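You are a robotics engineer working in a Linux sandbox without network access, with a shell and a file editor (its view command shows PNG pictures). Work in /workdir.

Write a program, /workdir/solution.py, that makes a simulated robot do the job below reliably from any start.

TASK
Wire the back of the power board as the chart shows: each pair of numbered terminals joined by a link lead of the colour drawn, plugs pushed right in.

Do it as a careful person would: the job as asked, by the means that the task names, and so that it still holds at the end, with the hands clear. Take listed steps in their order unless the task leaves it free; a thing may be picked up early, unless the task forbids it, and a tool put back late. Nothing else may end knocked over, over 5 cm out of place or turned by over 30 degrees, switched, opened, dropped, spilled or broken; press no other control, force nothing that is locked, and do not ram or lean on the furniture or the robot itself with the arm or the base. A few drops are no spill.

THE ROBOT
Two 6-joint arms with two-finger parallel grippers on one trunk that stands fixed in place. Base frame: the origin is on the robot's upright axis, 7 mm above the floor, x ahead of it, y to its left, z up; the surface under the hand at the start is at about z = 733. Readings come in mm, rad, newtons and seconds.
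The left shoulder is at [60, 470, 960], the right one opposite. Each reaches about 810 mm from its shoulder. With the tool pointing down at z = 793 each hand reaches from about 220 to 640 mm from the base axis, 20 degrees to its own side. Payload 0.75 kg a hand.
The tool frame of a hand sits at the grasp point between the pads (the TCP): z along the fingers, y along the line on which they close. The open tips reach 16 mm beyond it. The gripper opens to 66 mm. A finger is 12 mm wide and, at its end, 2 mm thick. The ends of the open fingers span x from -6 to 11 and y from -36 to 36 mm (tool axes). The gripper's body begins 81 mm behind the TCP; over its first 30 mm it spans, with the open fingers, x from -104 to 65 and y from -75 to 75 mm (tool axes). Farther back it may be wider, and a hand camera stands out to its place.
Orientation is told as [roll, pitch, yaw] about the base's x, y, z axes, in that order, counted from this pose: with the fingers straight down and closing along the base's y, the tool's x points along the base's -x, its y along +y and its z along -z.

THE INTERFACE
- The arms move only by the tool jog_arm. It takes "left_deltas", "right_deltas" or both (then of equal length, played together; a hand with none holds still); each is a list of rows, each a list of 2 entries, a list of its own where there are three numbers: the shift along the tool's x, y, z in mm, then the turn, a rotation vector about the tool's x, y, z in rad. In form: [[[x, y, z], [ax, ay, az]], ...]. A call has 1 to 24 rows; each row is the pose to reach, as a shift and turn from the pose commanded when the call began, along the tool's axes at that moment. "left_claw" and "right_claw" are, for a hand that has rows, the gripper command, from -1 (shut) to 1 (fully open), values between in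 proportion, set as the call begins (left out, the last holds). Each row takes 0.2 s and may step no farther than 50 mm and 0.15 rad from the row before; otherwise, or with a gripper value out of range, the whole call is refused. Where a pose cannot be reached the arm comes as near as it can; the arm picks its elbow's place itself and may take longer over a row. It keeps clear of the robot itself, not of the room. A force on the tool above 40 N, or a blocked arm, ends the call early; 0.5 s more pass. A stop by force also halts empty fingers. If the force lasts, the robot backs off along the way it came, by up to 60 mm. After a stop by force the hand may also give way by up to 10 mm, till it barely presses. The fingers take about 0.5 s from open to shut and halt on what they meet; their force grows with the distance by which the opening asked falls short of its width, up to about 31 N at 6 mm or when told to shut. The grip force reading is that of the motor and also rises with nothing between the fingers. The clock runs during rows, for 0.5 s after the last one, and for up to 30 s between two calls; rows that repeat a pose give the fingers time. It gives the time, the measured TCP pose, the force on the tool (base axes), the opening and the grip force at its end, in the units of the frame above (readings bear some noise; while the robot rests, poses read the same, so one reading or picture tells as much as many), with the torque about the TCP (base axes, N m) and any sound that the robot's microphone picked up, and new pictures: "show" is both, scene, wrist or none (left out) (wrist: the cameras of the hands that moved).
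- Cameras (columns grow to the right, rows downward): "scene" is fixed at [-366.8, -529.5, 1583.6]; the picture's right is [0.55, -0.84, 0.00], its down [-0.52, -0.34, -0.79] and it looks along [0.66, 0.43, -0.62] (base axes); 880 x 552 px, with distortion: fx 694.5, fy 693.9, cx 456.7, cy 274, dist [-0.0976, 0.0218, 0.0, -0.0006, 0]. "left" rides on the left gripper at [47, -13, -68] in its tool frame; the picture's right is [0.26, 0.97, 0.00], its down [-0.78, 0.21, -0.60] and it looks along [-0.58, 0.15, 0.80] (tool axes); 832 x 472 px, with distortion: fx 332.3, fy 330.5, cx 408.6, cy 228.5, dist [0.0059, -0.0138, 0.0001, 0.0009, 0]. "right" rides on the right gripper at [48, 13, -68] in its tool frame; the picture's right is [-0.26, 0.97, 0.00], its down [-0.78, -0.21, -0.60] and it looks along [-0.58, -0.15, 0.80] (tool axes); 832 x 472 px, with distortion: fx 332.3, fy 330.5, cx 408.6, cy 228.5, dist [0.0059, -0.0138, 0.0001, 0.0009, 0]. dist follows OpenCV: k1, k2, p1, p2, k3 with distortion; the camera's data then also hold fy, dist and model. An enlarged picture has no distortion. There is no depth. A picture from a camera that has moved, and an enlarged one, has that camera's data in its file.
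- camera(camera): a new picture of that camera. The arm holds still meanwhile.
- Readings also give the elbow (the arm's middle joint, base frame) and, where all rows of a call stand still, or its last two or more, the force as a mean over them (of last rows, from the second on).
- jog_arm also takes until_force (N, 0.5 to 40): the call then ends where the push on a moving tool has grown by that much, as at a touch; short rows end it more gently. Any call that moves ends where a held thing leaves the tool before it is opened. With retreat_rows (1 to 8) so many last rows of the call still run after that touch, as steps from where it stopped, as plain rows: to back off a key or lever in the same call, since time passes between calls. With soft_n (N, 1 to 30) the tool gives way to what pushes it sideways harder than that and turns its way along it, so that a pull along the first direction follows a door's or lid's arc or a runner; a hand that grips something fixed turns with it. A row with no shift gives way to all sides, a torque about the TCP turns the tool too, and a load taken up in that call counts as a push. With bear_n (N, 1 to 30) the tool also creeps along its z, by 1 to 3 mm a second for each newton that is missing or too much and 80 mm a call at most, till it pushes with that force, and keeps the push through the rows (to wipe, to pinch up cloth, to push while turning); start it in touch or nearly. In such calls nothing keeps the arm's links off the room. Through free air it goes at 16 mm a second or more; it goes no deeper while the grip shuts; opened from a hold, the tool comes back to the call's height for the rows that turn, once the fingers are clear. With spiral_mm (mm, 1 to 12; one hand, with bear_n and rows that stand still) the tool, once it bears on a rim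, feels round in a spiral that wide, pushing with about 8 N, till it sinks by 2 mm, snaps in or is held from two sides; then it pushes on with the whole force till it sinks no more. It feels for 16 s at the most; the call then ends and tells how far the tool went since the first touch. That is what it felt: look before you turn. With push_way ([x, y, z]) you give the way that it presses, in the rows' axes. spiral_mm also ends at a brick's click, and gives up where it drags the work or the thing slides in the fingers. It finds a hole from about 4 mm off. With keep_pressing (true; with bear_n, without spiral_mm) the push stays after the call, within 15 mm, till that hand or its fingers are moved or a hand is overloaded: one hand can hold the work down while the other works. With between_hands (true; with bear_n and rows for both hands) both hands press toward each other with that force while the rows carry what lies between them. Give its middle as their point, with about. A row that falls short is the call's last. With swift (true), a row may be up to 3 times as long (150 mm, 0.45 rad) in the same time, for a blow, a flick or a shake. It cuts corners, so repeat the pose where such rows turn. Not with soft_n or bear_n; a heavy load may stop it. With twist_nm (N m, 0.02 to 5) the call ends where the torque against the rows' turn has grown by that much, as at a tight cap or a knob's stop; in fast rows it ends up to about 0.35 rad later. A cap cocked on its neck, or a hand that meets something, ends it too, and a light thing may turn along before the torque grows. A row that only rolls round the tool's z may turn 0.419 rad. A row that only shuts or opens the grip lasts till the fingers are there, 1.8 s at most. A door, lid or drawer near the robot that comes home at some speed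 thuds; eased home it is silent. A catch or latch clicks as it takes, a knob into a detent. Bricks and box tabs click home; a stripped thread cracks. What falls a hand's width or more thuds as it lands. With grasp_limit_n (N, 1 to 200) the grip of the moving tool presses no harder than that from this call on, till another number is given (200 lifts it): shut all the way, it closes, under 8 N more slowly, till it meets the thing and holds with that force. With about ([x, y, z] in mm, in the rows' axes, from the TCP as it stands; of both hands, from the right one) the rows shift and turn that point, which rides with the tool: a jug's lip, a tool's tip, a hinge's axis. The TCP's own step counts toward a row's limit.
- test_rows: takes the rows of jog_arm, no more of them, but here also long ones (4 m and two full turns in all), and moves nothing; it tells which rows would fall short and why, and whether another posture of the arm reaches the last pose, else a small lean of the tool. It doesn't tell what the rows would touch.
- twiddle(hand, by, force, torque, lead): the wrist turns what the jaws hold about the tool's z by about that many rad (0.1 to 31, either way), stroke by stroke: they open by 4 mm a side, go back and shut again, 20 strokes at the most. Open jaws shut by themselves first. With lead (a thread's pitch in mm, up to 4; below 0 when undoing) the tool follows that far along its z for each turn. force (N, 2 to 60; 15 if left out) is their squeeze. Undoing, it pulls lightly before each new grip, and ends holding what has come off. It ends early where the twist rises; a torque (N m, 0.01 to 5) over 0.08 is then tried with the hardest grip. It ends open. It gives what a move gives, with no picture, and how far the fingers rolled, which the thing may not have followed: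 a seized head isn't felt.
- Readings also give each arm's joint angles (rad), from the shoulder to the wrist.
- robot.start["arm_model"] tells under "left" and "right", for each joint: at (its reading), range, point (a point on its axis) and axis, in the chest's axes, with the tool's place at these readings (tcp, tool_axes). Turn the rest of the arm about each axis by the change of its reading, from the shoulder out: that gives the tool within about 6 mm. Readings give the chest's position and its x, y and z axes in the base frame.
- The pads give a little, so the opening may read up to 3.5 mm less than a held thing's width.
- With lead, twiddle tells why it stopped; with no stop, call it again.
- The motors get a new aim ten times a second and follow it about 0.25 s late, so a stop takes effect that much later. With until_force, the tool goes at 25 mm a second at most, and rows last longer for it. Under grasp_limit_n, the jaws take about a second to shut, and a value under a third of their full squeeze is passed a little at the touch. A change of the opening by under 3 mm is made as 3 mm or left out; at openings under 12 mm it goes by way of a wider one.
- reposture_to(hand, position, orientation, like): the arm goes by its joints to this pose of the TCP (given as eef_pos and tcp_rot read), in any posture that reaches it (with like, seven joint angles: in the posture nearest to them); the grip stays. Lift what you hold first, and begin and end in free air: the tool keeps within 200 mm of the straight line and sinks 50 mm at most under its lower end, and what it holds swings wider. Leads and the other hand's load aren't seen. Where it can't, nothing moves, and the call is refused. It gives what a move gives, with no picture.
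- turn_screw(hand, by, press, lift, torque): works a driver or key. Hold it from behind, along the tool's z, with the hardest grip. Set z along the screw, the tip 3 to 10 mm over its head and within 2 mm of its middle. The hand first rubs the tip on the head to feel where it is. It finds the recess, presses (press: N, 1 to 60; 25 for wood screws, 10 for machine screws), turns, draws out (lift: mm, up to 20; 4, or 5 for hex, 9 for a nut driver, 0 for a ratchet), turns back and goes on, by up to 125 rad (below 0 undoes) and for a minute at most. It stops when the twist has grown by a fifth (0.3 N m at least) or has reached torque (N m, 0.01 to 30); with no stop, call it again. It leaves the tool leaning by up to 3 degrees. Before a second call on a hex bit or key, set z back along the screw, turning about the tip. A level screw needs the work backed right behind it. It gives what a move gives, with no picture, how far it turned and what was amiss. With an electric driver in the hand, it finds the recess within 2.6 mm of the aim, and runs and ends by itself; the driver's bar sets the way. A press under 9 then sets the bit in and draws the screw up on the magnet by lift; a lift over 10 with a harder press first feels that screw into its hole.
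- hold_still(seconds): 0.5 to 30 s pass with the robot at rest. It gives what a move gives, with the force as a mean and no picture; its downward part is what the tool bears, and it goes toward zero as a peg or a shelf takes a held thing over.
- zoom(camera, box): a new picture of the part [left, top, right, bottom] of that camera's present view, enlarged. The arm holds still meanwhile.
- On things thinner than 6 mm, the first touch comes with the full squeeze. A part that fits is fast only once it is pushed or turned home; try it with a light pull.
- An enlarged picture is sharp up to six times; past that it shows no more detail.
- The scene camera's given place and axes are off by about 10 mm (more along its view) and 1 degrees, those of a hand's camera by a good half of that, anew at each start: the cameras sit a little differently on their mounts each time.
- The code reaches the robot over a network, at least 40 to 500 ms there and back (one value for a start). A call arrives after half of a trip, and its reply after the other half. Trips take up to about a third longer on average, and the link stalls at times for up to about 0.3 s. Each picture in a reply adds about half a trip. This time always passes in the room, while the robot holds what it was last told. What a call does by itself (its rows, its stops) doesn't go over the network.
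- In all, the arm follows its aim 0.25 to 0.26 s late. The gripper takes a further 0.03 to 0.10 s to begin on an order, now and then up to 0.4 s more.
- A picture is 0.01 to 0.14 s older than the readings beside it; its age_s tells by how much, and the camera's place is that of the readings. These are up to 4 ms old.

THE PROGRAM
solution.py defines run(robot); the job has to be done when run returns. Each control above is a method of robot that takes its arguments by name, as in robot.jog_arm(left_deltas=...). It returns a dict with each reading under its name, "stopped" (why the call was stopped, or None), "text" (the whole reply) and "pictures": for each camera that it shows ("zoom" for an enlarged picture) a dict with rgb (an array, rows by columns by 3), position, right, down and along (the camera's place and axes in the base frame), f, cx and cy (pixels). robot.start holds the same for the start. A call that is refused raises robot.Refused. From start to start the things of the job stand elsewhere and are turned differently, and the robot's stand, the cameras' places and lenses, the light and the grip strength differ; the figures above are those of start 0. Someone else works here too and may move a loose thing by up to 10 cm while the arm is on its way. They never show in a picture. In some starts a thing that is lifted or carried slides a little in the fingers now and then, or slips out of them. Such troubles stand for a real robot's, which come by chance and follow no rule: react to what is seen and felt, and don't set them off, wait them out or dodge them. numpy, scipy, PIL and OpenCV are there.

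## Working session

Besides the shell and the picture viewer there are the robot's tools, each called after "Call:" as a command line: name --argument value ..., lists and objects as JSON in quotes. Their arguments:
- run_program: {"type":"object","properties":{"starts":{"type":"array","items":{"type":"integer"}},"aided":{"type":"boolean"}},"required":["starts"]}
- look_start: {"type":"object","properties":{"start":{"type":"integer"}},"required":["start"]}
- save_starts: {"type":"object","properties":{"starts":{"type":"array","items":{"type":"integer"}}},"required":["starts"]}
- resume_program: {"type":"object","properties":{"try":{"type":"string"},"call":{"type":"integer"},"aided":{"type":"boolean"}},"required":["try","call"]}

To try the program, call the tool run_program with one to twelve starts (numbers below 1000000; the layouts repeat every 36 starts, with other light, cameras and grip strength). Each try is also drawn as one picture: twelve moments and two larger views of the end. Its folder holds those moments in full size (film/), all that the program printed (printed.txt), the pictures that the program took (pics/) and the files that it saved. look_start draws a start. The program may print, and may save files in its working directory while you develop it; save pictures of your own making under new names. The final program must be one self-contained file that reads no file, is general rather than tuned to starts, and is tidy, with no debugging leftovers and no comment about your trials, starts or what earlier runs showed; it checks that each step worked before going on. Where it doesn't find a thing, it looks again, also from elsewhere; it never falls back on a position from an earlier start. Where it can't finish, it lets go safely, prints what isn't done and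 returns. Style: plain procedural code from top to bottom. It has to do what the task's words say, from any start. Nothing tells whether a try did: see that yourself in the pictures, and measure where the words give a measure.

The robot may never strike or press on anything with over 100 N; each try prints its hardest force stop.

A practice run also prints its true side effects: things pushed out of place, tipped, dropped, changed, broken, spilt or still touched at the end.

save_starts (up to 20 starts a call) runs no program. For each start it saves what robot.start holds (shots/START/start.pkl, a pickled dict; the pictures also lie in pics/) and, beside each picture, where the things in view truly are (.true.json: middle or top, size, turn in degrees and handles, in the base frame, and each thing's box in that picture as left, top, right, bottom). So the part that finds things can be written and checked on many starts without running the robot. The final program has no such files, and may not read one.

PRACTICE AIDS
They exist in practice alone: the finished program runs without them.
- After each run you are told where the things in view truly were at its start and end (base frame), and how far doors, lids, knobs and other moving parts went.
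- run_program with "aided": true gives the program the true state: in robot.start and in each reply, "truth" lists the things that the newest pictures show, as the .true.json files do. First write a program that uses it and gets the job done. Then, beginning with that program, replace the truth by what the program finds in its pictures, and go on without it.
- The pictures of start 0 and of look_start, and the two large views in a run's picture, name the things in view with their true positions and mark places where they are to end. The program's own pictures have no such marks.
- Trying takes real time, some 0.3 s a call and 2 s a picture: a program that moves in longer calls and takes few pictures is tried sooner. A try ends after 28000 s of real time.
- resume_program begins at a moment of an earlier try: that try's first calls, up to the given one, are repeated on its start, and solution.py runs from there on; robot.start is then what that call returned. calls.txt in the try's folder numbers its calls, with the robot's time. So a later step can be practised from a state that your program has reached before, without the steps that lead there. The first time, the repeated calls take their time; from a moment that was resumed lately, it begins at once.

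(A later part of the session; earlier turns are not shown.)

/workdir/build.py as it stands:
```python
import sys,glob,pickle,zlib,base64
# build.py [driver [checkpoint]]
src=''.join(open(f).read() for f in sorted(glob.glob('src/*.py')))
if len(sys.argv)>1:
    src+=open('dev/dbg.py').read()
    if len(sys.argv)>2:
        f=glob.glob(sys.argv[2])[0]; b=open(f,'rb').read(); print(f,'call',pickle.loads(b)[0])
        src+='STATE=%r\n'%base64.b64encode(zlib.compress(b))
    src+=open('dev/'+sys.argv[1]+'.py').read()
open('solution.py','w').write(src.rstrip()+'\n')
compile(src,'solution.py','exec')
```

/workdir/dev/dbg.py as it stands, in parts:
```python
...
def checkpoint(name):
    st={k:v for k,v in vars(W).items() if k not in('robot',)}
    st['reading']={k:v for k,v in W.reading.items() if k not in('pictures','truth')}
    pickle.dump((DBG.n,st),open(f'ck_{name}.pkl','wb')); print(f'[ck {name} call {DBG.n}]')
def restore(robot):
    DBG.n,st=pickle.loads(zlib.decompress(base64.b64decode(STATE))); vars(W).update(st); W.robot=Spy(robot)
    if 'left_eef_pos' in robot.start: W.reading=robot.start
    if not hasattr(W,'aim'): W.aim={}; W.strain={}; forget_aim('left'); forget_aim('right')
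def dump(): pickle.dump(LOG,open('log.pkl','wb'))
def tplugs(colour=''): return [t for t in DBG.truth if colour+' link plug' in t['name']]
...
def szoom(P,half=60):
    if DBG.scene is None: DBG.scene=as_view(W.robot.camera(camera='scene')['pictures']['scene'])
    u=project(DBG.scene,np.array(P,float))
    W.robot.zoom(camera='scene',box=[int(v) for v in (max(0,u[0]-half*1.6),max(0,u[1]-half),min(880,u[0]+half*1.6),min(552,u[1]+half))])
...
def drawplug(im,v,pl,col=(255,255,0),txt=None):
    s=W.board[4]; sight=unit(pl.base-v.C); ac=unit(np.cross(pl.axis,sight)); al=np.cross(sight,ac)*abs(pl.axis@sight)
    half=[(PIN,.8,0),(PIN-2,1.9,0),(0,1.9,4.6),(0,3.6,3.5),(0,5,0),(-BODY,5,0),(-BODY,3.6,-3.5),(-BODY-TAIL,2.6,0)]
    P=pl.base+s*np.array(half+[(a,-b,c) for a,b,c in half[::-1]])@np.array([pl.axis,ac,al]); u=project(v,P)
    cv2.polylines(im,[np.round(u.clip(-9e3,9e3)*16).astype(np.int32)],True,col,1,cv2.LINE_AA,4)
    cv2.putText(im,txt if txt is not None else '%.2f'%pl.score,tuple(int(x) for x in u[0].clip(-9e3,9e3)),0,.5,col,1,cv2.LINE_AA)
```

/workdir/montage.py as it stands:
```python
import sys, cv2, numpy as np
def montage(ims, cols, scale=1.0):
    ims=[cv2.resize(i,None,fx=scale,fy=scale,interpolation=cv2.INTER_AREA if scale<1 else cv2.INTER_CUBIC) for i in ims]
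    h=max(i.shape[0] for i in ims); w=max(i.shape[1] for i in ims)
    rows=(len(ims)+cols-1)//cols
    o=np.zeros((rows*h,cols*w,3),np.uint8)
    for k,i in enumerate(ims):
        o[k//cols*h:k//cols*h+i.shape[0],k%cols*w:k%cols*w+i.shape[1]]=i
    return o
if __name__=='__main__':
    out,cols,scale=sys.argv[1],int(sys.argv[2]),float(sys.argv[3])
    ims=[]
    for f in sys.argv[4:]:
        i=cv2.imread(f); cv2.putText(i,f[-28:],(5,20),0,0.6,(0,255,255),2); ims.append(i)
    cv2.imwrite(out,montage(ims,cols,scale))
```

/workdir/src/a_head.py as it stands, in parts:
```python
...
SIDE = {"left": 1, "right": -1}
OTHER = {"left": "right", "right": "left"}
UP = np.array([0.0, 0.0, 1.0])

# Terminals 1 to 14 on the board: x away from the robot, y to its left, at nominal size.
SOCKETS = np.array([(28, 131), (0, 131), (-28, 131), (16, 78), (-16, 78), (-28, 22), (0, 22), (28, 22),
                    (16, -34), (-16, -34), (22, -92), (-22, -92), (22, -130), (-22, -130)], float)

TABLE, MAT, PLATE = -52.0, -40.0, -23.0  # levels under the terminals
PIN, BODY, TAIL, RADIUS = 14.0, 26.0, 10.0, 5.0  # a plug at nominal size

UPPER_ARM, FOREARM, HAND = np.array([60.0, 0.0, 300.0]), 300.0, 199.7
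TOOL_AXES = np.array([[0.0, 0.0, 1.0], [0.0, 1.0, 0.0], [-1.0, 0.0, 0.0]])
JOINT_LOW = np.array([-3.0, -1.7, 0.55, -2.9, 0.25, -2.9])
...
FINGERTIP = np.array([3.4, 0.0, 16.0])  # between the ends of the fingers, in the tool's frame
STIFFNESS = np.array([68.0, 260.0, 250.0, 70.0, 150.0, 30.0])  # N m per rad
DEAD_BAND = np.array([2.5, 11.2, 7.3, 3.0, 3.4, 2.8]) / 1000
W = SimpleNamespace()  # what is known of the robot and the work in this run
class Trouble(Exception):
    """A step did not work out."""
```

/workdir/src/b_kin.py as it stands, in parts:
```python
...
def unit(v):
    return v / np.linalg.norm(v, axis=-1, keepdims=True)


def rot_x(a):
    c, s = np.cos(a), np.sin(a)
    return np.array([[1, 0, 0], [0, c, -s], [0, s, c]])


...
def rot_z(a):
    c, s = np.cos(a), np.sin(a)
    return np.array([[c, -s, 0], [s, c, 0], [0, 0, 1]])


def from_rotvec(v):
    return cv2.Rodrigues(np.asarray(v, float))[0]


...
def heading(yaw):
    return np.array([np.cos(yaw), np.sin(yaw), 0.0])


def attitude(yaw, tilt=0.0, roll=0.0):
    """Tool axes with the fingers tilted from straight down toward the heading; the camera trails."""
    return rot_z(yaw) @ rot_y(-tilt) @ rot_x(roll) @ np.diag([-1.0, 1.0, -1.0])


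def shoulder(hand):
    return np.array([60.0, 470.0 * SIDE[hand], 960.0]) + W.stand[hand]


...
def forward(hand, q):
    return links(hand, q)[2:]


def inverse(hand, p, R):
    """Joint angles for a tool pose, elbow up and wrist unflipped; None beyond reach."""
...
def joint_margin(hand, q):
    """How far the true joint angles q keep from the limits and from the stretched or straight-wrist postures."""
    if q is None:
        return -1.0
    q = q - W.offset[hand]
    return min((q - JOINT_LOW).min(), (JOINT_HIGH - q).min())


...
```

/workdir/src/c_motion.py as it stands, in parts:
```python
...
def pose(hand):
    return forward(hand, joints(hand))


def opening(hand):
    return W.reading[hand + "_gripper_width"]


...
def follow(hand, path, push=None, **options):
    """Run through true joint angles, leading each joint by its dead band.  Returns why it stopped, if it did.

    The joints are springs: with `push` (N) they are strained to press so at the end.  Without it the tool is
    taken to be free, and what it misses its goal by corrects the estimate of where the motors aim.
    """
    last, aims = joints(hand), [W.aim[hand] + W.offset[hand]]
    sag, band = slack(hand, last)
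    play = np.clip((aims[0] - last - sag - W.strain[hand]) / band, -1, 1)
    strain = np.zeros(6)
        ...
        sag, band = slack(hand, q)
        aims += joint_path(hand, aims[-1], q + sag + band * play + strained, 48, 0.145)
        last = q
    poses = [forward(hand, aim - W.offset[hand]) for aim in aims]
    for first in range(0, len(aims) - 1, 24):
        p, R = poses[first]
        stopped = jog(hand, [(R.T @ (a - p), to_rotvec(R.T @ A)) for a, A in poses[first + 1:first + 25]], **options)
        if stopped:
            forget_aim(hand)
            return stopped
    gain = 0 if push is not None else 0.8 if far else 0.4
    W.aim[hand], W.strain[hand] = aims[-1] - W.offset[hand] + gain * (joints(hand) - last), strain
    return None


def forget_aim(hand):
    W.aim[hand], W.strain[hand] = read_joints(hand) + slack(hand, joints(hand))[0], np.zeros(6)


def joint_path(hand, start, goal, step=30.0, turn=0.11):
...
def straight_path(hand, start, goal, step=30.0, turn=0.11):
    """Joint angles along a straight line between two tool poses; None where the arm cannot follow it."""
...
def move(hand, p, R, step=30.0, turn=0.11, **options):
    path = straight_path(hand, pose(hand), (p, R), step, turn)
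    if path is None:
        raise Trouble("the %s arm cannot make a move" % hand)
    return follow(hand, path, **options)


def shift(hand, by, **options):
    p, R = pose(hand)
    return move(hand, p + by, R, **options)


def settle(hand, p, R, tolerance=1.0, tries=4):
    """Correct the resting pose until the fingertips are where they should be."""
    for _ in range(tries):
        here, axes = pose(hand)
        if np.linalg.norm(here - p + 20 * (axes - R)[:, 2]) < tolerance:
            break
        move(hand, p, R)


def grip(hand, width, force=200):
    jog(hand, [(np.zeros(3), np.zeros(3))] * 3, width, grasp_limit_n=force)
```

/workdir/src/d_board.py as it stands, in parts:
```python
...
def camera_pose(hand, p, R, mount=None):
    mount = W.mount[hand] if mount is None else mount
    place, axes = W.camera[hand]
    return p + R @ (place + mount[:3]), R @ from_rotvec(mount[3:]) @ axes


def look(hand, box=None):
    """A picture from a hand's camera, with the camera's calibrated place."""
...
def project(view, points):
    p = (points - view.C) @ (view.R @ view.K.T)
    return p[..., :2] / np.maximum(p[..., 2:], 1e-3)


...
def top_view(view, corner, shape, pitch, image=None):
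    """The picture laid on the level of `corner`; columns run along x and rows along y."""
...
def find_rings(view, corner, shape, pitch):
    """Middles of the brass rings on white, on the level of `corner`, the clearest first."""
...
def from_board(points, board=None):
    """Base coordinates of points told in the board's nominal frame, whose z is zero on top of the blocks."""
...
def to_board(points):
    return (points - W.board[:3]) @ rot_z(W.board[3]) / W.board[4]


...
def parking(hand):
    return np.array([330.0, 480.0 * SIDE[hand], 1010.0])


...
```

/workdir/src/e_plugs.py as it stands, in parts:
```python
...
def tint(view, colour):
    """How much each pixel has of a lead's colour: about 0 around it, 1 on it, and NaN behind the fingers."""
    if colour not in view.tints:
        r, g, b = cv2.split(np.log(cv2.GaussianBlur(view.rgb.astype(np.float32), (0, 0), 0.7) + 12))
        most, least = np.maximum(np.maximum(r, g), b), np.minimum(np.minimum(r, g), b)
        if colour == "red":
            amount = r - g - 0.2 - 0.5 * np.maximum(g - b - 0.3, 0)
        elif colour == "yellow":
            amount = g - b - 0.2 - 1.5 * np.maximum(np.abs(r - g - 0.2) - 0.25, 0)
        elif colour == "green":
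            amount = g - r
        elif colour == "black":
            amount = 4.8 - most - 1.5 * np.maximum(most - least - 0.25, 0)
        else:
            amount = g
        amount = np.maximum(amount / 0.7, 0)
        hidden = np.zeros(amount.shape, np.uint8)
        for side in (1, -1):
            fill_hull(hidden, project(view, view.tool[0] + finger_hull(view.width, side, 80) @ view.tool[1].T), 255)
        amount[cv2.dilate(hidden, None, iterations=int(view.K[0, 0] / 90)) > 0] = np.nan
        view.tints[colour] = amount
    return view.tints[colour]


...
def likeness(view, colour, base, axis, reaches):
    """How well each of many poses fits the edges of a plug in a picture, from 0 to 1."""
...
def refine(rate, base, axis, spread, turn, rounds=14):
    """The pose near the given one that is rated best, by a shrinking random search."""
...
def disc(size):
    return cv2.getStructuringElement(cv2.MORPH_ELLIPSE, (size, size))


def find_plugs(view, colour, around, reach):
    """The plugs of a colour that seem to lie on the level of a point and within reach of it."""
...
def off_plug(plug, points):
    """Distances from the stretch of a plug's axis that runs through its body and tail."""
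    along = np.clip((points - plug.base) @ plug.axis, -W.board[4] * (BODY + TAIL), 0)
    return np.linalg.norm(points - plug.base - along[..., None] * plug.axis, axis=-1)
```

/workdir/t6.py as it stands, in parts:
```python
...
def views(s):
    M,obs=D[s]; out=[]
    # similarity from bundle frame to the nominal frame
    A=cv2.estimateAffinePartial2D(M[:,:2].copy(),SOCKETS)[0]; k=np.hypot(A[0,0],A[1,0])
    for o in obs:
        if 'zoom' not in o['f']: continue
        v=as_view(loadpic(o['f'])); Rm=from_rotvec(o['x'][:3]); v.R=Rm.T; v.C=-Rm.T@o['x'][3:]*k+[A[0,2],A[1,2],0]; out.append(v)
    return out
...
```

View /workdir/tmp/m1.png

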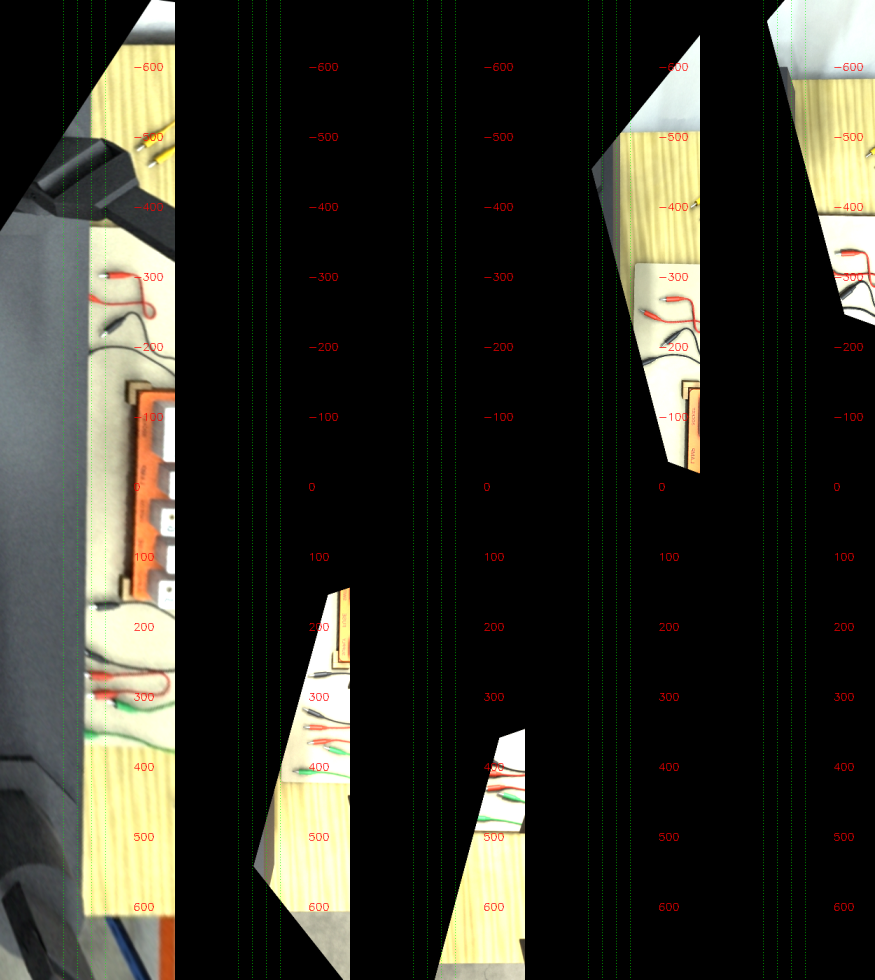

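```bash
cd /workdir && python3 - <<'EOF'
s=open('src/a_head.py').read()
s=s.replace("TABLE, MAT, PLATE = -52.0, -40.0, -23.0  # levels under the terminals\n","""TABLE, MAT = -52.0, -40.0  # levels under the terminals
# The mat, four corner stops, the plate and five blocks: least and most x, least and most y, and the top.
BOXES = ((-160, 95, -440, 400, MAT), (-73, -39, 143, 177, -30), (-73, -39, -164, -130, -30), (39, 73, 143, 177, -30),
         (39, 73, -164, -130, -30), (-63, 63, -153, 167, -23), (-42, 42, -140, -60, 0), (-31, 31, -45, -5, 0),
         (-42, 42, 11, 51, 0), (-31, 31, 67, 107, 0), (-42, 42, 119, 159, 0))
STOPS = {"left": (-68, 141.5, -35.5), "right": (-68, -128.5, -35.5)}  # where a pin bears on a front corner stop
""")
s=s.replace("STIFFNESS =","GRIP = np.array([3.4, 0.0, 11.2])  # where the fingers hold a plug\nSTIFFNESS =")
s=s.replace("# Terminals 1 to 14","""# The chart's links, the far and short ones first.
LINKS = (("red", 1, 4), ("yellow", 8, 9), ("yellow", 7, 11), ("red", 5, 6), ("black", 10, 12), ("black", 2, 14),
         ("green", 3, 13))

# Terminals 1 to 14""")
open('src/a_head.py','w').write(s)
s=open('src/e_plugs.py').read()
s=s.replace("amount = 4.8 - most -","amount = np.percentile(most, 80) - 0.15 - most -")
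open('src/e_plugs.py','w').write(s)
s=open('src/c_motion.py').read()
s=s.replace('''def shift(hand, by''','''def lifted(hand, p, R, level):
    """A pose raised to a level, and drawn in as far as the arm needs for that."""
    p = np.r_[p[:2], max(p[2], level)]
    wrist = p - HAND * R[:, 2] - shoulder(hand)
    excess = np.linalg.norm(wrist[:2]) - np.sqrt(SPAN ** 2 - wrist[2] ** 2)
    return p - max(excess, 0) * unit(wrist * [1, 1, 0]), R


def travel(hand, p, R, level, **options):
    """Go up to a level, across without sinking under it, and down to a pose."""
    ends = []
    for end in (pose(hand), (p, R)):
        above = lifted(hand, *end, level)
        low, high = inverse(hand, *end), inverse(hand, *above)
        if low is None or high is None:
            raise Trouble("the %s arm cannot make a move" % hand)
        ends.append([low] + (straight_path(hand, end, above) or joint_path(hand, low, high)) + [high])
    across = joint_path(hand, ends[0][-1], ends[1][-1])
    for q in across:
        point = forward(hand, q)[0]
        q[1] -= max(level - point[2], 0) / max(np.linalg.norm((point - shoulder(hand))[:2]), 200)
    return follow(hand, ends[0][1:] + across + ends[1][-2::-1], **options)


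def shift(hand, by''')
open('src/c_motion.py','w').write(s)
s=open('src/a_head.py').read()
s=s.replace("TOOL_AXES =","SPAN = 596.0  # from the shoulder to the wrist, at the most\nTOOL_AXES =")
open('src/a_head.py','w').write(s)
EOF
cat > src/f_room.py <<'EOF'
# ---------------------------------------------------------------- room for the hand

def level(z):
    return W.board[2] + W.board[4] * z


def ground(points):
    """Height of whatever stands fixed under the points: table, board, chart or the robot's own base plate."""
    x, y, _ = to_board(points).T
    top = np.where(np.abs(y) < 250, np.maximum(TABLE + 2.5 * (x - 185), TABLE), TABLE)
    for x0, x1, y0, y1, z in BOXES:
        top = np.where((x > x0) & (x < x1) & (y > y0) & (y < y1), z, top)
    return np.where(points[..., 0] < 180, 833, level(top))


def obstacles(around, floor):
    """Points on all that rises above a floor near a place, the fitted plugs included."""
    grids = [np.mgrid[-reach:reach:pitch, -reach:reach:pitch, 0:1].reshape(3, -1).T
             for reach, pitch in ((48, 2.5), (170, 10))]
    points = np.concatenate(grids) + around
    points[:, 2] = ground(points)
    upright = np.array([radius * heading(k * np.pi / 4) + z * UP for k in range(8)
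                        for z, radius in ((8, 5), (14, 5), (20, 5), (26, 5), (31, 3), (36, 2.5))])
    return np.concatenate([points[points[:, 2] > floor]] + [socket_at(n) + W.board[4] * upright for n in W.fitted])


def socket_at(number):
    return from_board(SOCKETS[number - 1])


def clearance(points, p, R, width):
    """How far the points keep from the fingers, the gripper's rails and its cameras."""
    x, y, z = ((points - p) @ R).T
    y, back = np.abs(y), FINGERTIP[2] - z
    fingers = [-back, 0.91 * (-1.7 - 0.45 * back - x), 0.98 * (x - 8.5 - 0.215 * back),
               0.92 * (y - width / 2 - 1.7 - 0.44 * back), back - 90]
    rails = [y - 80, -40 - x, x - 25, 86 - back, back - 120]
    cameras = [y - 35, -122 - x, x - 65, np.where(x > 0, 94, 104) - back]
    return np.min([np.max(fingers, 0), np.max(rails, 0) - 3, np.max(cameras, 0) - 3], initial=50)


def bearing(hand, point):
    offset = point - shoulder(hand)
    return np.arctan2(offset[1], offset[0])


def distance(hand, point):
    return np.linalg.norm((point - shoulder(hand))[:2])


def reaches(hand, p, R):
    return joint_margin(hand, inverse(hand, p, R)) > 0


def reach_out(hand, point, carried, least_tilt=0.0):
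    """The most upright pose that brings a point riding with the tool to a place."""
    for tilt in np.arange(least_tilt, 1.2, 0.05):
        for skew in (0, 0.5, -0.5):
            R = attitude(bearing(hand, point) + skew, tilt)
            if reaches(hand, point - R @ carried, R):
                return point - R @ carried, R
    raise Trouble("a place is beyond the %s arm's reach" % hand)


def take_turn(hand):
    """Only one arm works at a time."""
    other = OTHER[hand]
    if np.linalg.norm(pose(other)[0] - parking(other)) > 30:
        travel(other, parking(other), attitude(0), level(110))


EOF
cat > src/g_pick.py <<'EOF'
# ---------------------------------------------------------------- finding and picking up plugs

def look_at(hand, point, half):
    """An enlarged picture around a point, so many of the camera's pixels to each side."""
    own = SimpleNamespace(K=W.lens[hand])
    own.C, own.R = camera_pose(hand, *pose(hand))
    size = half * np.array(W.frame) / W.frame[1]
    middle = np.clip(project(own, point), size, W.frame - size)
    return look(hand, np.r_[middle - size, middle + size])


def survey(hand, spot, colour):
    """The loose plugs of a colour that show from above a spot."""
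    spot = np.r_[spot[:2], min(ground(spot), level(MAT)) + RADIUS]
    camera = camera_pose(hand, np.zeros(3), np.eye(3))[0]
    take_turn(hand)
    travel(hand, *reach_out(hand, spot, camera + 270 * unit(FINGERTIP - camera), -0.25), level(90), width=66)
    plugs = find_plugs(look(hand), colour, spot, 250)
    return [plug for plug in plugs if plug.score > 0.55 and plug.base[0] > 170 and not is_fitted(plug)]


def is_fitted(plug):
    """Whether a sighting is of a plug that already stands in a socket."""
    camera = plug.views[-1].C
    sight = unit(plug.base - BODY / 2 * plug.axis - camera)
    return any(np.linalg.norm(np.cross(socket_at(n) + BODY / 2 * UP - camera, sight)) < 9
               for n, colour in W.fitted.items() if colour == plug.colour)


def clutter(plug):
    """Points, a millimetre apart, of the cords and other plugs that lie near a plug."""
    view, corner = plug.views[-1], plug.base - 10 * plug.axis - [45, 45, 0]
    covered = np.zeros((90, 90), bool)
    for colour in {link[0] for link in LINKS}:
        top = np.nan_to_num(top_view(view, corner, covered.shape, 1.0, tint(view, colour)))
        covered |= (cv2.morphologyEx(top, cv2.MORPH_TOPHAT, disc(25)) > 0.35) & (top > 0.55)
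    points = corner + np.argwhere(covered.T[..., None])
    return points[off_plug(plug, points) > RADIUS + 1]


def plan_grasp(hand, plug):
    """The best way to take a plug: by the rear of its body, from above, with the pin toward the camera."""
    yaw, dip = np.arctan2(-plug.axis[1], -plug.axis[0]), np.arcsin(-plug.axis[2])
    middle = plug.base - BODY / 2 * plug.axis
    fixed, loose = obstacles(middle, max(middle[2] - 1, ground(middle) + 1)), clutter(plug)
    ways = sorted((abs(tilt) + 2 * abs(skew) + 3 * abs(roll) + 3 * (flip or tilt - dip > 0.2), flip, skew, tilt, roll)
                  for flip in (0, 1) for skew in (0, -0.3, 0.3, -0.6, 0.6) for roll in (0, -0.17, 0.17)
                  for tilt in (0, -0.15, 0.08, 0.16, -0.3, 0.3, -0.45, 0.45, 0.6, 0.75))
    best = SimpleNamespace(cost=20.0)
    for effort, flip, skew, tilt, roll in ways:
        R = attitude(yaw + np.pi * flip + skew, tilt, roll)
        for along, dislike in ((-17, 0), (-13, 0.3), (-20, 0.4), (-9, 1.0), (-4, 3.2), (8, 3.5)):
            point = plug.base + W.board[4] * along * plug.axis
            if effort + dislike >= best.cost or not reaches(hand, point - R @ GRIP, R):
                continue
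            for room, offset, risk in ((20, 0, 0), (18, 2, 0.3), (18, -2, 0.3), (14, 0, 0.5)):
                p, width = point - R @ (GRIP + [0, offset, 0]), room + 18 * abs(skew)
                x, y, _ = ((loose - p) @ R).T
                caught = np.sum((x > -5) & (x < 11) & (np.abs(y) < width / 2 + 3))
                cost = effort + dislike + risk + min(caught / 12, 6) + max(2 - clearance(fixed, p, R, width), 0) * 3
                if cost < best.cost:
                    best = SimpleNamespace(cost=cost, p=p, R=R, width=width,
                                           fit_to_use=not flip and tilt - dip <= 0.2 and along < -5)
    return best


def inspect(hand, plug):
    """A plug's pose from close by, with the earlier picture for depth as long as it has not been moved."""
    middle, colour = plug.base - BODY / 2 * plug.axis, plug.colour
    view = look_at(hand, middle, 130)
    found = [other for other in find_plugs(view, colour, middle, 70) if not is_fitted(other)]
    if not found:
        return None
    near = max(found, key=lambda other: other.score - np.linalg.norm(other.base - plug.base) / 60)
    sight = (near.base - view.C) / (near.base - view.C)[2]
    rises = np.arange(-20.0, 60.0)

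    def rate(base, axis):
        height = (base - BODY / 2 * axis)[:, 2] - ground(base - BODY / 2 * axis) - W.board[4] * RADIUS
        return (likeness(view, colour, base, axis, (0.5, 1, 2)) + 0.4 * likeness(plug.views[0], colour, base, axis, (1.5, 3))
                - 0.05 * np.log1p((axis[:, 2] / 0.1) ** 2) - 0.05 * np.log1p((height / 3) ** 2))

    bases = near.base + rises[:, None] * sight
    seen = refine(rate, bases[rate(bases, 0 * bases + near.axis).argmax()], near.axis, [1.5, 1.5, 3], [0.05, 0.05, 0.15])
    seen.score = likeness(view, colour, seen.base[None], seen.axis[None], (1, 2))[0]
    seen.colour, seen.views = colour, [plug.views[0], view]
    return seen


def pick(hand, plug):
    """Take hold of a plug; tells whether it is held so that it can be swivelled."""
    take_turn(hand)
    grasp = plan_grasp(hand, plug)
    for _ in range(3):
        if grasp.cost >= 20:
            raise Trouble("a %s plug lies where it cannot be taken" % plug.colour)
        above = grasp.p - 55 * grasp.R[:, 2]
        travel(hand, *lifted(hand, above, grasp.R, level(20)), level(80), width=grasp.width + 14)
        plug = inspect(hand, plug)
        if plug is None or plug.score < 0.55:
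            raise Trouble("a plug was not where it had been seen")
        before, grasp = grasp, plan_grasp(hand, plug)
        if grasp.cost < 20 and np.linalg.norm(grasp.p - before.p) < 20 and np.sum(grasp.R * before.R) > 2.8:
            break
    else:
        raise Trouble("a plug's place stayed unclear")
    move(hand, grasp.p - 17 * grasp.R[:, 2], grasp.R, step=15, width=grasp.width, grasp_limit_n=200)
    settle(hand, grasp.p - 15 * grasp.R[:, 2], grasp.R, 1.2, 2)
    move(hand, grasp.p - 5 * UP, grasp.R, step=5, push=0 * UP)
    grip(hand, 0)
    move(hand, *pose(hand), push=0 * UP)
    return grasp.fit_to_use


def check_hold(hand):
    if opening(hand) < 1.2:
        raise Trouble("the %s hand lost its plug" % hand)


def held_plug(view, colour):
    """The pose, in the tool's frame, of the plug between the fingers."""
    p, R = view.tool

    def rate(base, axis):
        off = np.cross(GRIP - base, axis)
        return (likeness(view, colour, p + base @ R.T, axis @ R.T, (0.3, 0.8, 2))
                - 0.01 * (np.sum((off / [0.8, 2.0, 0.8]) ** 2, 1) + (axis[:, 1] / 0.04) ** 2))

    angle, out, aside = np.mgrid[-0.3:2.3:0.06, 2:28:1.0, -3:4:3.0].reshape(3, -1, 1)
    axes = np.hstack([np.sin(angle), 0 * angle, np.cos(angle)])
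    bases = GRIP + out * axes + aside * np.cross(axes, [0, 1, 0])
    first = rate(bases, axes).argmax()
    held = refine(rate, bases[first], axes[first], [1.5, 0.7, 1.5], [0.1, 0.03, 0.1], 18)
    held.tip, held.angle = held.base + W.board[4] * PIN * held.axis, np.arctan2(held.axis[0], held.axis[2])
    held.colour, held.view = colour, view
    return held


def see_held(hand, colour):
    check_hold(hand)
    p, R = pose(hand)
    return held_plug(look_at(hand, p + R @ (GRIP + [12, 0, 10]), 100), colour)


def lane_spot(hand, y, x=-115.0):
    """The place on the mat in front of the board, nearest to a y on the board, that a hand reaches from above."""
    while distance(hand, from_board([x, y, MAT])) > 570 and abs(y) < 300:
        y += 10 * SIDE[hand]
    return from_board([x, y, MAT + RADIUS])


def trail_down(hand, spot, toward):
    """Lift a whole short lead and lower it so that its other plug comes to lie at a spot."""
    way, hanging = unit((toward - spot) * [1, 1, 0]), GRIP - [30, 0, 0]
    p, R = reach_out(hand, spot - 30 * way + 275 * W.board[4] * UP, hanging)
    travel(hand, p, R, p[2])
    check_hold(hand)
    for ahead, height in ((-27, 245), (25, 205), (60, 140)):
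        move(hand, *reach_out(hand, spot + ahead * way + height * W.board[4] * UP, hanging), step=10)
        check_hold(hand)


def put_down(hand, spot):
    p, R = reach_out(hand, spot + 3 * UP, GRIP)
    p = p + 30 * max(-R[2, 0], 0) * UP
    travel(hand, p + 15 * UP, R, level(70))
    check_hold(hand)
    move(hand, p, R, step=5, push=0 * UP)
    grip(hand, 24)
    shift(hand, 40 * UP)


EOF
cat > src/h_fit.py <<'EOF'
# ---------------------------------------------------------------- fitting plugs

def upright_pose(hand, number, axis, tip):
    """The roomiest attitude that holds a plug upright over a socket, and its merit; under 0 it will not do."""
    hole, best = socket_at(number), (-9.0, None)
    fixed = obstacles(hole, level(5))
    for skew in np.arange(-1.5, 1.51, 0.1):
        R = attitude(bearing(hand, hole) + skew) @ from_rotvec(unit(np.cross(axis, UP)) * np.arccos(axis[2]))
        margin = min(joint_margin(hand, inverse(hand, hole + z * UP - R @ tip, R)) for z in (-14, 20))
        if margin > 0:
            room = clearance(fixed, hole - 10 * UP - R @ tip, R, 15)
            best = max(best, ((min(room, 9) + 1) / 10 + 3 * min(margin, 0.15) - 0.1 * abs(skew), R), key=lambda b: b[0])
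    return best


def best_angle(hand, number):
    """The angle between plug and fingers that suits a socket best, allowing for a swivel that is a little off."""
    angles = np.arange(0.26, 0.9, 0.07)
    axes = np.stack([np.sin(angles), 0 * angles, np.cos(angles)], 1)
    merits = np.array([upright_pose(hand, number, axis, GRIP + 30 * axis)[0] for axis in axes]) - angles
    return angles[1 + np.min([merits[:-2], merits[1:-1], merits[2:]], 0).argmax()]


def swivel(hand, held, angle, aside):
    """Turn a loosely held plug in the fingers by walking the hand round its pin, which bears on a corner stop."""
    side, pivot = SIDE[hand], from_board(np.add(STOPS[hand], [aside, 0, 0]))
    length, fixed = np.linalg.norm(held.tip - GRIP) - 1.5, obstacles(pivot, level(MAT + 1))
    plans = []
    for skew in (0.17, 0.0, 0.3):
        for roll in (0.3, 0.2, 0.1):
            frame = rot_z(W.board[3] - side * (np.pi / 2 + skew)) @ rot_x(side * roll)
            poses = []
            for tilt, inside in np.linspace([0.68, held.angle], [np.clip(angle, 0.5, 0.68), angle], 12):
                R = frame @ attitude(0, tilt)
                poses.append((pivot - R @ (GRIP + length * np.array([np.sin(inside), 0, np.cos(inside)])), R))
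            margin = min(joint_margin(hand, inverse(hand, *poses[k])) for k in (0, 6, 11))
            room = min(clearance(fixed, *poses[k], 9) for k in (0, 6, 11))
            plans.append((min(room, 6) + 100 * min(margin, 0.05), frame, poses))
    _, frame, poses = max(plans, key=lambda plan: plan[0])
    R = poses[0][1]
    start = pivot - R @ (held.tip - 1.5 * held.axis) + 5 * frame[:, 0]
    travel(hand, start + 20 * frame[:, 2] - 20 * heading(W.board[3]), R, level(70))
    check_hold(hand)
    move(hand, start + 8 * frame[:, 2], R, step=8)
    settle(hand, start, R, 1.2, 3)
    grip(hand, 0, 7)
    follow(hand, [inverse(hand, p - frame[:, 0], R) for p, R in poses[:1] + poses + poses[-1:]], push=0 * UP)
    grip(hand, 0)
    move(hand, poses[-1][0] + 5 * frame[:, 0], poses[-1][1], step=3, push=0 * UP)
    shift(hand, 45 * frame[:, 2] - 15 * heading(W.board[3]))


def ring_near(view, number):
    hole = socket_at(number)
    rings = find_rings(view, hole - [14, 14, 0], (112, 112), 0.25)
    rings = rings[np.linalg.norm(rings - hole, axis=1) < 5]
    return rings[0] if len(rings) else None


def insert(hand, held, number):
    """Feel a held plug's pin into a socket and push it in as far as the grip on its body allows."""
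    hole = socket_at(number)
    for _ in range(3):
        merit, R = upright_pose(hand, number, held.axis, held.tip)
        if merit < 0:
            raise Trouble("a plug sits awkwardly in the fingers")
        if np.linalg.norm(pose(hand)[0] - hole) > 70 or np.sum(pose(hand)[1] * R) < 2.9:
            travel(hand, hole + 30 * UP - R @ held.tip, R, level(75))
        move(hand, hole + 12 * UP - R @ held.tip, R, step=8)
        held = see_held(hand, held.colour)
        if (pose(hand)[1] @ held.axis)[2] < -np.cos(0.06):
            break
    ring = ring_near(held.view, number)
    if ring is None:
        raise Trouble("socket %d is not to be seen" % number)
    tip = held.tip

    def place():
        p, axes = pose(hand)
        return p + axes @ tip - ring

    def go(to, **options):
        move(hand, ring + to - R @ tip, R, **options)
        check_hold(hand)
        return place()

    beside = -6.5 * unit(R[:, 2] * [1, 1, 0])
    go(beside + 5 * UP, step=5)
    touch = go(beside - 5 * UP, step=2, push=0 * UP)[2]
    sight = unit(tip - camera_pose(hand, np.zeros(3), np.eye(3))[0])
    tip = tip - sight * touch / (R @ sight)[2]
    offsets = np.mgrid[-4:4.1:0.25, -4:4.1:0.25, 0:1].reshape(3, -1).T
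    chance = np.exp(-np.linalg.norm(offsets, axis=1) / 0.7)
    for _ in range(10):
        aim = offsets[cv2.GaussianBlur(chance.reshape(33, 33), (0, 0), 3).argmax()]
        go(place() * [1, 1, 0] + 4 * UP, step=4, push=0 * UP)
        go(aim + 3 * UP, step=4)
        landed = go(aim - 3.5 * UP, step=2, push=-1.5 * UP)
        if landed[2] < -1.6:
            break
        chance *= 1 - 0.9 * np.exp(-(np.linalg.norm((offsets - landed)[:, :2], axis=1) / 1.2) ** 4)
    else:
        raise Trouble("the pin did not find socket %d" % number)
    aim = landed * [1, 1, 0]
    for force in (4, 8, 12, 14, 16, 18):
        landed = go(aim + (landed[2] - 3) * UP, step=2, push=-force * UP)
        if landed[2] < -8:
            break
    move(hand, *pose(hand), push=0 * UP)
    if landed[2] > -4.5:
        raise Trouble("the pin jammed in socket %d" % number)
    return ring + aim, -landed[2]


def seat(hand, hole, depth):
    """Take a plug that stands in its socket by the tail, and push it home on its shoulder."""
    R = pose(hand)[1]
    grip(hand, 15)
    top = W.board[4] * (PIN + BODY) - depth
    lowest = 5.1 * R[2, 0]
    p = hole + (top + 2 - lowest) * UP - R @ (FINGERTIP - [0, 0, 0])
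    move(hand, p, R, step=6)
    settle(hand, p, R, 1.0, 2)
    grip(hand, 0)
    for force, sway in ((12, 0), (24, 0), (30, 0), (30, 1), (30, -1), (30, 1j), (30, -1j), (33, 0)):
        here = np.r_[p[:2], pose(hand)[0][2] - 2]
        if move(hand, here, R, step=2, push=np.array([3 * sway.real, 3 * sway.imag, -force])):
            break
    move(hand, *pose(hand), push=0 * UP)
    grip(hand, 16)
    shift(hand, 12 * UP - 30 * R[:, 2], step=15)


EOF
cat >> dev/dbg.py <<'EOF'

DBG.k=0; DBG.views=[]; DBG.verbose=False
def keep(kind,v,**kw):
    u=SimpleNamespace(**{k:x for k,x in vars(v).items() if k!='tints'}); u.rgb=cv2.imencode('.jpg',v.rgb,[1,97,cv2.IMWRITE_JPEG_SAMPLING_FACTOR,0x111111])[1]; u.board=W.board.copy()
    DBG.views.append((v.hand,kind,u,DBG.truth,kw))
def savepic(im,name):
    DBG.k+=1; cv2.putText(im,f'{DBG.n} {name}',(5,22),0,.7,(255,255,0),2); cv2.imwrite(f'd{DBG.n:04d}_{name}.jpg',im[...,::-1])
def truth_held(hand,colour):
    p,R=pose(hand); ts=tplugs(colour)
    if not ts: return ''
    t=min(ts,key=lambda t:np.linalg.norm(t['centre']-p)); return f"truth{t['centre']} y{t.get('yaw')} t{t.get('tilt')}" if np.linalg.norm(t['centre']-p)<60 else ''
def wrap(name,after=None,before=None):
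    if name not in globals(): return
    f=globals()[name]
    def g(*a,**k):
        if before: before(*a,**k)
        r=f(*a,**k)
        if after: after(r,*a,**k)
        return r
    globals()[name]=g
def say(*a): print(f'[{DBG.n}]',*a)
def _survey(r,hand,spot,colour,*a):
    v=DBG.last; im=v.rgb.copy()
    for p in r: drawplug(im,v,p,(0,255,255))
    savepic(im,'survey'); keep('survey',v,colour=colour); say('survey',hand,colour,to_board(spot).round(),[(to_board(p.base)[:2].round().tolist(),round(float(p.score),2)) for p in r])
def _inspect(r,hand,plug):
    v=DBG.last; im=v.rgb.copy(); drawplug(im,v,plug,(255,0,255),'')
    if r is not None: drawplug(im,v,r,(0,255,255)); say('inspect',to_board(r.base),r.axis,'%.2f'%r.score,'moved',r.base-plug.base)
    savepic(im,'inspect'); keep('inspect',v,colour=plug.colour)
def _held(r,hand,colour,*a):
    v=r.view; p,R=v.tool; im=v.rgb.copy(); drawplug(im,v,SimpleNamespace(base=p+R@r.base,axis=R@r.axis,score=r.score),(0,255,255)); savepic(im,'held'); keep('held',v,colour=colour,n=DBG.n)
    a=R@r.axis; say('held angle %.0f y %.1f out %.1f tip'%(np.degrees(r.angle),np.degrees(r.axis[1]),(r.base-GRIP)@r.axis),r.tip,'%.2f'%r.score,'w',opening(hand),'world y%.0f t%.0f'%(np.degrees(np.arctan2(a[1],a[0]))-90,np.degrees(np.arccos(-a[2]))),truth_held(hand,colour))
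def _follow(r,hand,path,push=None,**k):
    if r: say('STOPPED',r)
    if DBG.verbose: p,R=pose(hand); g,A=forward(hand,path[-1]); say('   at',to_board(p+R@[10,0,35])*W.board[4],'miss',p-g+(R-A)@[10,0,35],'push',push,'F',W.reading[hand+'_wrist_force'],'w',opening(hand))
def verbose(on): return lambda *a,**k: setattr(DBG,'verbose',on)
def hooks():
    wrap('look',lambda r,*a:setattr(DBG,'last',r)); wrap('survey',_survey); wrap('inspect',_inspect); wrap('see_held',_held); wrap('follow',_follow)
    wrap('plan_grasp',lambda r,h,p,*a:say('  plan',h,'%.2f'%r.cost,getattr(r,'width',None),getattr(r,'fit_to_use',None)))
    wrap('pick',lambda r,h,*a:say('picked',r,'w',opening(h),'tip z %.1f'%to_board(pose(h)[0]+pose(h)[1]@FINGERTIP)[2]))
    wrap('ring_near',lambda r,v,n:say('ring',n,None if r is None else r-socket_at(n)))
    wrap('insert',verbose(False),verbose(True)); wrap('seat',verbose(False),verbose(True))
def finish(): pickle.dump(DBG.views,open('views.pkl','wb'))
EOF
cat > dev/e15.py <<'EOF'
def run(robot):
    restore(robot); hooks(); W.fitted={}; h='left'; c='red'
    try:
        spot=from_board([-90,300,MAT])
        for first,n in((True,4),(False,1)):
            plugs=survey(h,spot,c); plug=min(plugs,key=lambda p:plan_grasp(h,p).cost-10*p.score)
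            pick(h,plug)
            if first:
                spot=lane_spot(h,60); trail_down(h,spot,from_board(STOPS[h])); szoom(spot+60*UP,80)
            else: shift(h,40*UP)
            held=see_held(h,c); a=best_angle(h,n); say('angle',np.degrees(a)); checkpoint('held%d'%n)
            DBG.verbose=True; swivel(h,held,a,0); DBG.verbose=False; held=see_held(h,c); checkpoint('piv%d'%n)
            seat(h,*insert(h,held,n)); W.fitted[n]=c; savepic(look_at(h,socket_at(n),80).rgb.copy(),'seated'); szoom(socket_at(n),60); checkpoint('in%d'%n)
    except Exception: traceback.print_exc(file=__import__('sys').stdout)
    finish()
EOF
python3 build.py e15 runs/023_start3/ck_cal.pkl
cat > dm.py <<'EOF'
import sys,glob,cv2,os,re
from montage import montage
# dm.py run cols scale [regex] [lo-hi]
fs=[f for d in sorted(glob.glob(f'runs/{sys.argv[1]}'+('' if '_' in sys.argv[1] else '*'))) for f in sorted(glob.glob(d+'/d*.jpg'))]
if len(sys.argv)>4: fs=[f for f in fs if re.search(sys.argv[4],os.path.basename(f))]
if len(sys.argv)>5: lo,hi=map(int,sys.argv[5].split('-')); fs=[f for f in fs if lo<=int(os.path.basename(f)[1:5])<=hi]
cv2.imwrite('tmp/m.png',montage([cv2.resize(cv2.imread(f),(832,474)) for f in fs],int(sys.argv[2]),float(sys.argv[3]))); print(len(fs))
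EOF
```

```text
runs/023_start3/ck_cal.pkl call 49
```

Call:
resume_program --try "023_start3" --call 49 --aided true

```text
start 3: the program ran to its end; ended at 141 s after 26 calls; force stops 3, the hardest at 51 N; side effects: none; picture: runs/024_start3/film.png
truly, at the start (base frame, mm): yellow link lead middle [607.0, 560.0, 743.0]; yellow link plug middle [545.0, 600.0, 746.0], turned 67.0 degrees; yellow link plug middle [531.0, 588.0, 746.0], turned 66.0 degrees; green link lead middle [437.0, 401.0, 754.0]; green link plug middle [344.0, 421.0, 757.0], turned 94.0 degrees; green link plug middle [312.0, 407.0, 757.0], turned 101.0 degrees; red link lead middle [366.0, 360.0, 755.0]; red link plug middle [294.0, 328.0, 757.0], turned 137.0 degrees; red link plug middle [325.0, 320.0, 757.0], turned 98.0 degrees; black link lead middle [475.0, 285.0, 754.0]; black link plug middle [354.0, 282.0, 757.0], turned 97.0 degrees; black link plug middle [383.0, 239.0, 757.0], turned 120.0 degrees; yellow link lead middle [668.0, -512.0, 743.0]; yellow link plug middle [608.0, -467.0, 746.0], turned 83.0 degrees; yellow link plug middle [578.0, -526.0, 746.0], turned 88.0 degrees; black link lead middle [444.0, -171.0, 754.0]
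truly, at the end (base frame, mm): yellow link lead middle [607.0, 560.0, 743.0]; yellow link plug middle [545.0, 600.0, 746.0], turned 67.0 degrees; yellow link plug middle [531.0, 588.0, 746.0], turned 66.0 degrees; green link lead middle [437.0, 401.0, 754.0]; green link plug middle [344.0, 421.0, 757.0], turned 94.0 degrees; green link plug middle [312.0, 407.0, 757.0], turned 101.0 degrees; red link lead middle [367.0, 361.0, 755.0]; red link plug middle [295.0, 328.0, 757.0], turned 135.0 degrees; red link plug middle [325.0, 322.0, 757.0], turned 100.0 degrees; black link lead middle [476.0, 285.0, 754.0]; black link plug middle [354.0, 282.0, 757.0], turned 97.0 degrees; black link plug middle [383.0, 239.0, 757.0], turned 120.0 degrees; yellow link lead middle [668.0, -512.0, 743.0]; yellow link plug middle [608.0, -467.0, 746.0], turned 83.0 degrees; yellow link plug middle [578.0, -526.0, 746.0], turned 88.0 degrees; black link lead middle [444.0, -171.0, 754.0]
[51] survey left red [-90. 300. -40.] [([-168.0, 292.0], 0.95), ([-139.0, 290.0], 0.91)]
[51]   plan left 1.25 20 True
[51]   plan left 0.00 20 True
[51]   plan left 0.00 20 True
[53] inspect [-138.52  289.91  -35.08] [-0.99 -0.14  0.  ] 0.94 moved [ 0.57  0.4  -0.29]
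[53]   plan left 0.00 20 True
[57] picked True w 13.3 tip z -36.3
[64] held angle 140 y -2.5 out 26.6 tip [ 29.99  -2.6  -18.55] 0.34 w 13.3 world y48 t140 
[64] angle 18.907607239317166
[ck held4 call 64]
[66]    at [-93.97  82.69 -39.97] miss [ 1.97 -0.89  1.67] push None F [-3.0, 2.7, 2.6] w 13.3
[67]    at [-73.61  78.85 -49.09] miss [-0.98 -3.77  4.02] push None F [-5.6, 3.8, 8.3] w 13.7
[68]    at [-70.34  77.25 -48.74] miss [ 0.05 -4.63 12.  ] push None F [-14.8, 13.3, 24.8] w 12.6
[69] STOPPED stopped in row 1 (left hand): the force on the tool passed its limit at 42 N (the readings are from after the stop); the commanded pose is now the measured one
[69]    at [-69.98  76.8  -48.72] miss [ 0.43 -5.07 12.02] push None F [-0.9, 3.3, 6.3] w 12.6
[70]    at [-70.17  76.77 -48.88] miss [ 0.24 -5.11 11.87] push None F [-13.9, 12.1, 23.9] w 12.6
[72]    at [-70.88 137.86 -13.34] miss [-2.39 -0.73  7.4 ] push [0. 0. 0.] F [4.9, -2.7, -4.1] w 10.4
[74]    at [-72.92 130.17 -12.61] miss [-2.59 -2.69  8.12] push [0. 0. 0.] F [-3.1, 2.0, 2.4] w 0.0
[75]    at [-101.96  131.78   37.49] miss [-1.27 -2.36  7.11] push None F [3.8, -3.0, -3.4] w 0.0
Traceback (most recent call last):
  File "solution.py", line 1180, in run
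    DBG.verbose=True; swivel(h,held,a,0); DBG.verbose=False; held=see_held(h,c); checkpoint('piv%d'%n)
                                                                  ~~~~~~~~^^^^^
  File "solution.py", line 1141, in g
    r=f(*a,**k)
  File "solution.py", line 893, in see_held
    check_hold(hand)
    ~~~~~~~~~~^^^^^^
  File "solution.py", line 870, in check_hold
    raise Trouble("the %s hand lost its plug" % hand)
<run_path>.Trouble: the left hand lost its plug
```

```bash
cd /workdir && python3 dm.py 024 2 0.7; wc -l src/*.py; tail -28 runs/024_start3/calls.txt | cut -c1-260
```

```text
3
   51 src/a_head.py
   88 src/b_kin.py
  157 src/c_motion.py
  278 src/d_board.py
  108 src/e_plugs.py
   71 src/f_room.py
  172 src/g_pick.py
  133 src/h_fit.py
 1058 total
48 87.8 s zoom
49 94.8 s jog_arm
50 97.7 s jog_arm
51 97.9 s zoom
52 101.5 s jog_arm
53 101.8 s zoom
54 103.4 s jog_arm
55 105.2 s jog_arm
56 106.2 s jog_arm
57 107.2 s jog_arm
58 112.5 s jog_arm
59 114.1 s jog_arm
60 116.3 s jog_arm
61 118.7 s jog_arm
62 119.0 s camera
63 119.4 s zoom
64 119.8 s zoom
65 125.7 s jog_arm
66 126.7 s jog_arm
67 128.2 s jog_arm
68 129.2 s jog_arm
69 130.5 s jog_arm
70 131.4 s jog_arm
71 132.5 s jog_arm
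72 136.1 s jog_arm
73 137.7 s jog_arm
74 139.2 s jog_arm
75 140.4 s jog_arm
```

View /workdir/tmp/m.png

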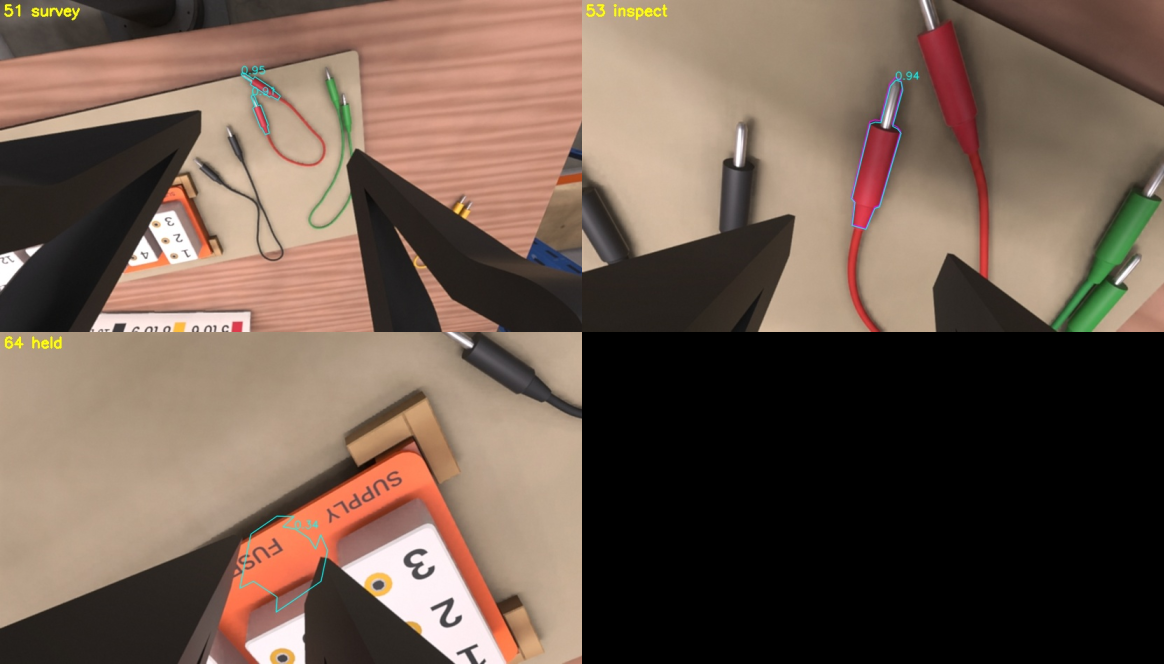

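```bash
cd /workdir && python3 - <<'EOF'
s=open('src/c_motion.py').read()
s=s.replace('''dead band.  Returns why it stopped, if it did.''','''dead band.''')
s=s.replace('''            forget_aim(hand)
            return stopped
''','''            forget_aim(hand)
            raise Trouble(stopped)
''').replace('''strain
    return None
''','''strain
''')
s=s.replace('''        if np.linalg.norm(here - p + 20 * (axes - R)[:, 2]) < tolerance:
            break
        move(hand, p, R)
''','''        if np.linalg.norm(here - p + 20 * (axes - R)[:, 2]) < tolerance:
            break
        move(hand, p, R)
        if np.linalg.norm(pose(hand)[0] - p) > 6:
            raise Trouble("something is in the %s hand's way" % hand)
''')
open('src/c_motion.py','w').write(s)
s=open('src/g_pick.py').read()
s=s.replace('''    grip(hand, 0)
    move(hand, *pose(hand), push=0 * UP)
    return grasp.fit_to_use''','''    shift(hand, 0.6 * UP, push=0 * UP)
    grip(hand, 0)
    return grasp.fit_to_use''')
s=s.replace('''    return held_plug(look_at(hand, p + R @ (GRIP + [12, 0, 10]), 100), colour)''','''    held = held_plug(look_at(hand, p + R @ (GRIP + [12, 0, 10]), 100), colour)
    if held.score < 0.4:
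        raise Trouble("no plug shows in the %s hand" % hand)
    return held''')
open('src/g_pick.py','w').write(s)
s=open('src/h_fit.py').read()
s=s.replace('''        if move(hand, here, R, step=2, push=np.array([3 * sway.real, 3 * sway.imag, -force])):
            break
''','''        try:
            move(hand, here, R, step=2, push=np.array([3 * sway.real, 3 * sway.imag, -force]))
        except Trouble:
            break
''')
open('src/h_fit.py','w').write(s)
s=open('dev/dbg.py').read()
s=s.replace("def _held(r,hand,colour,*a):\n    v=r.view;","def _held(r,v,colour,*a):\n    hand=v.hand;").replace("wrap('see_held',_held)","wrap('held_plug',_held)")
s=s.replace("wrap('insert',","wrap('pick',verbose(False),verbose(True)); wrap('insert',")
open('dev/dbg.py','w').write(s)
EOF
python3 build.py e15 runs/023_start3/ck_cal.pkl
```

```text
runs/023_start3/ck_cal.pkl call 49
```

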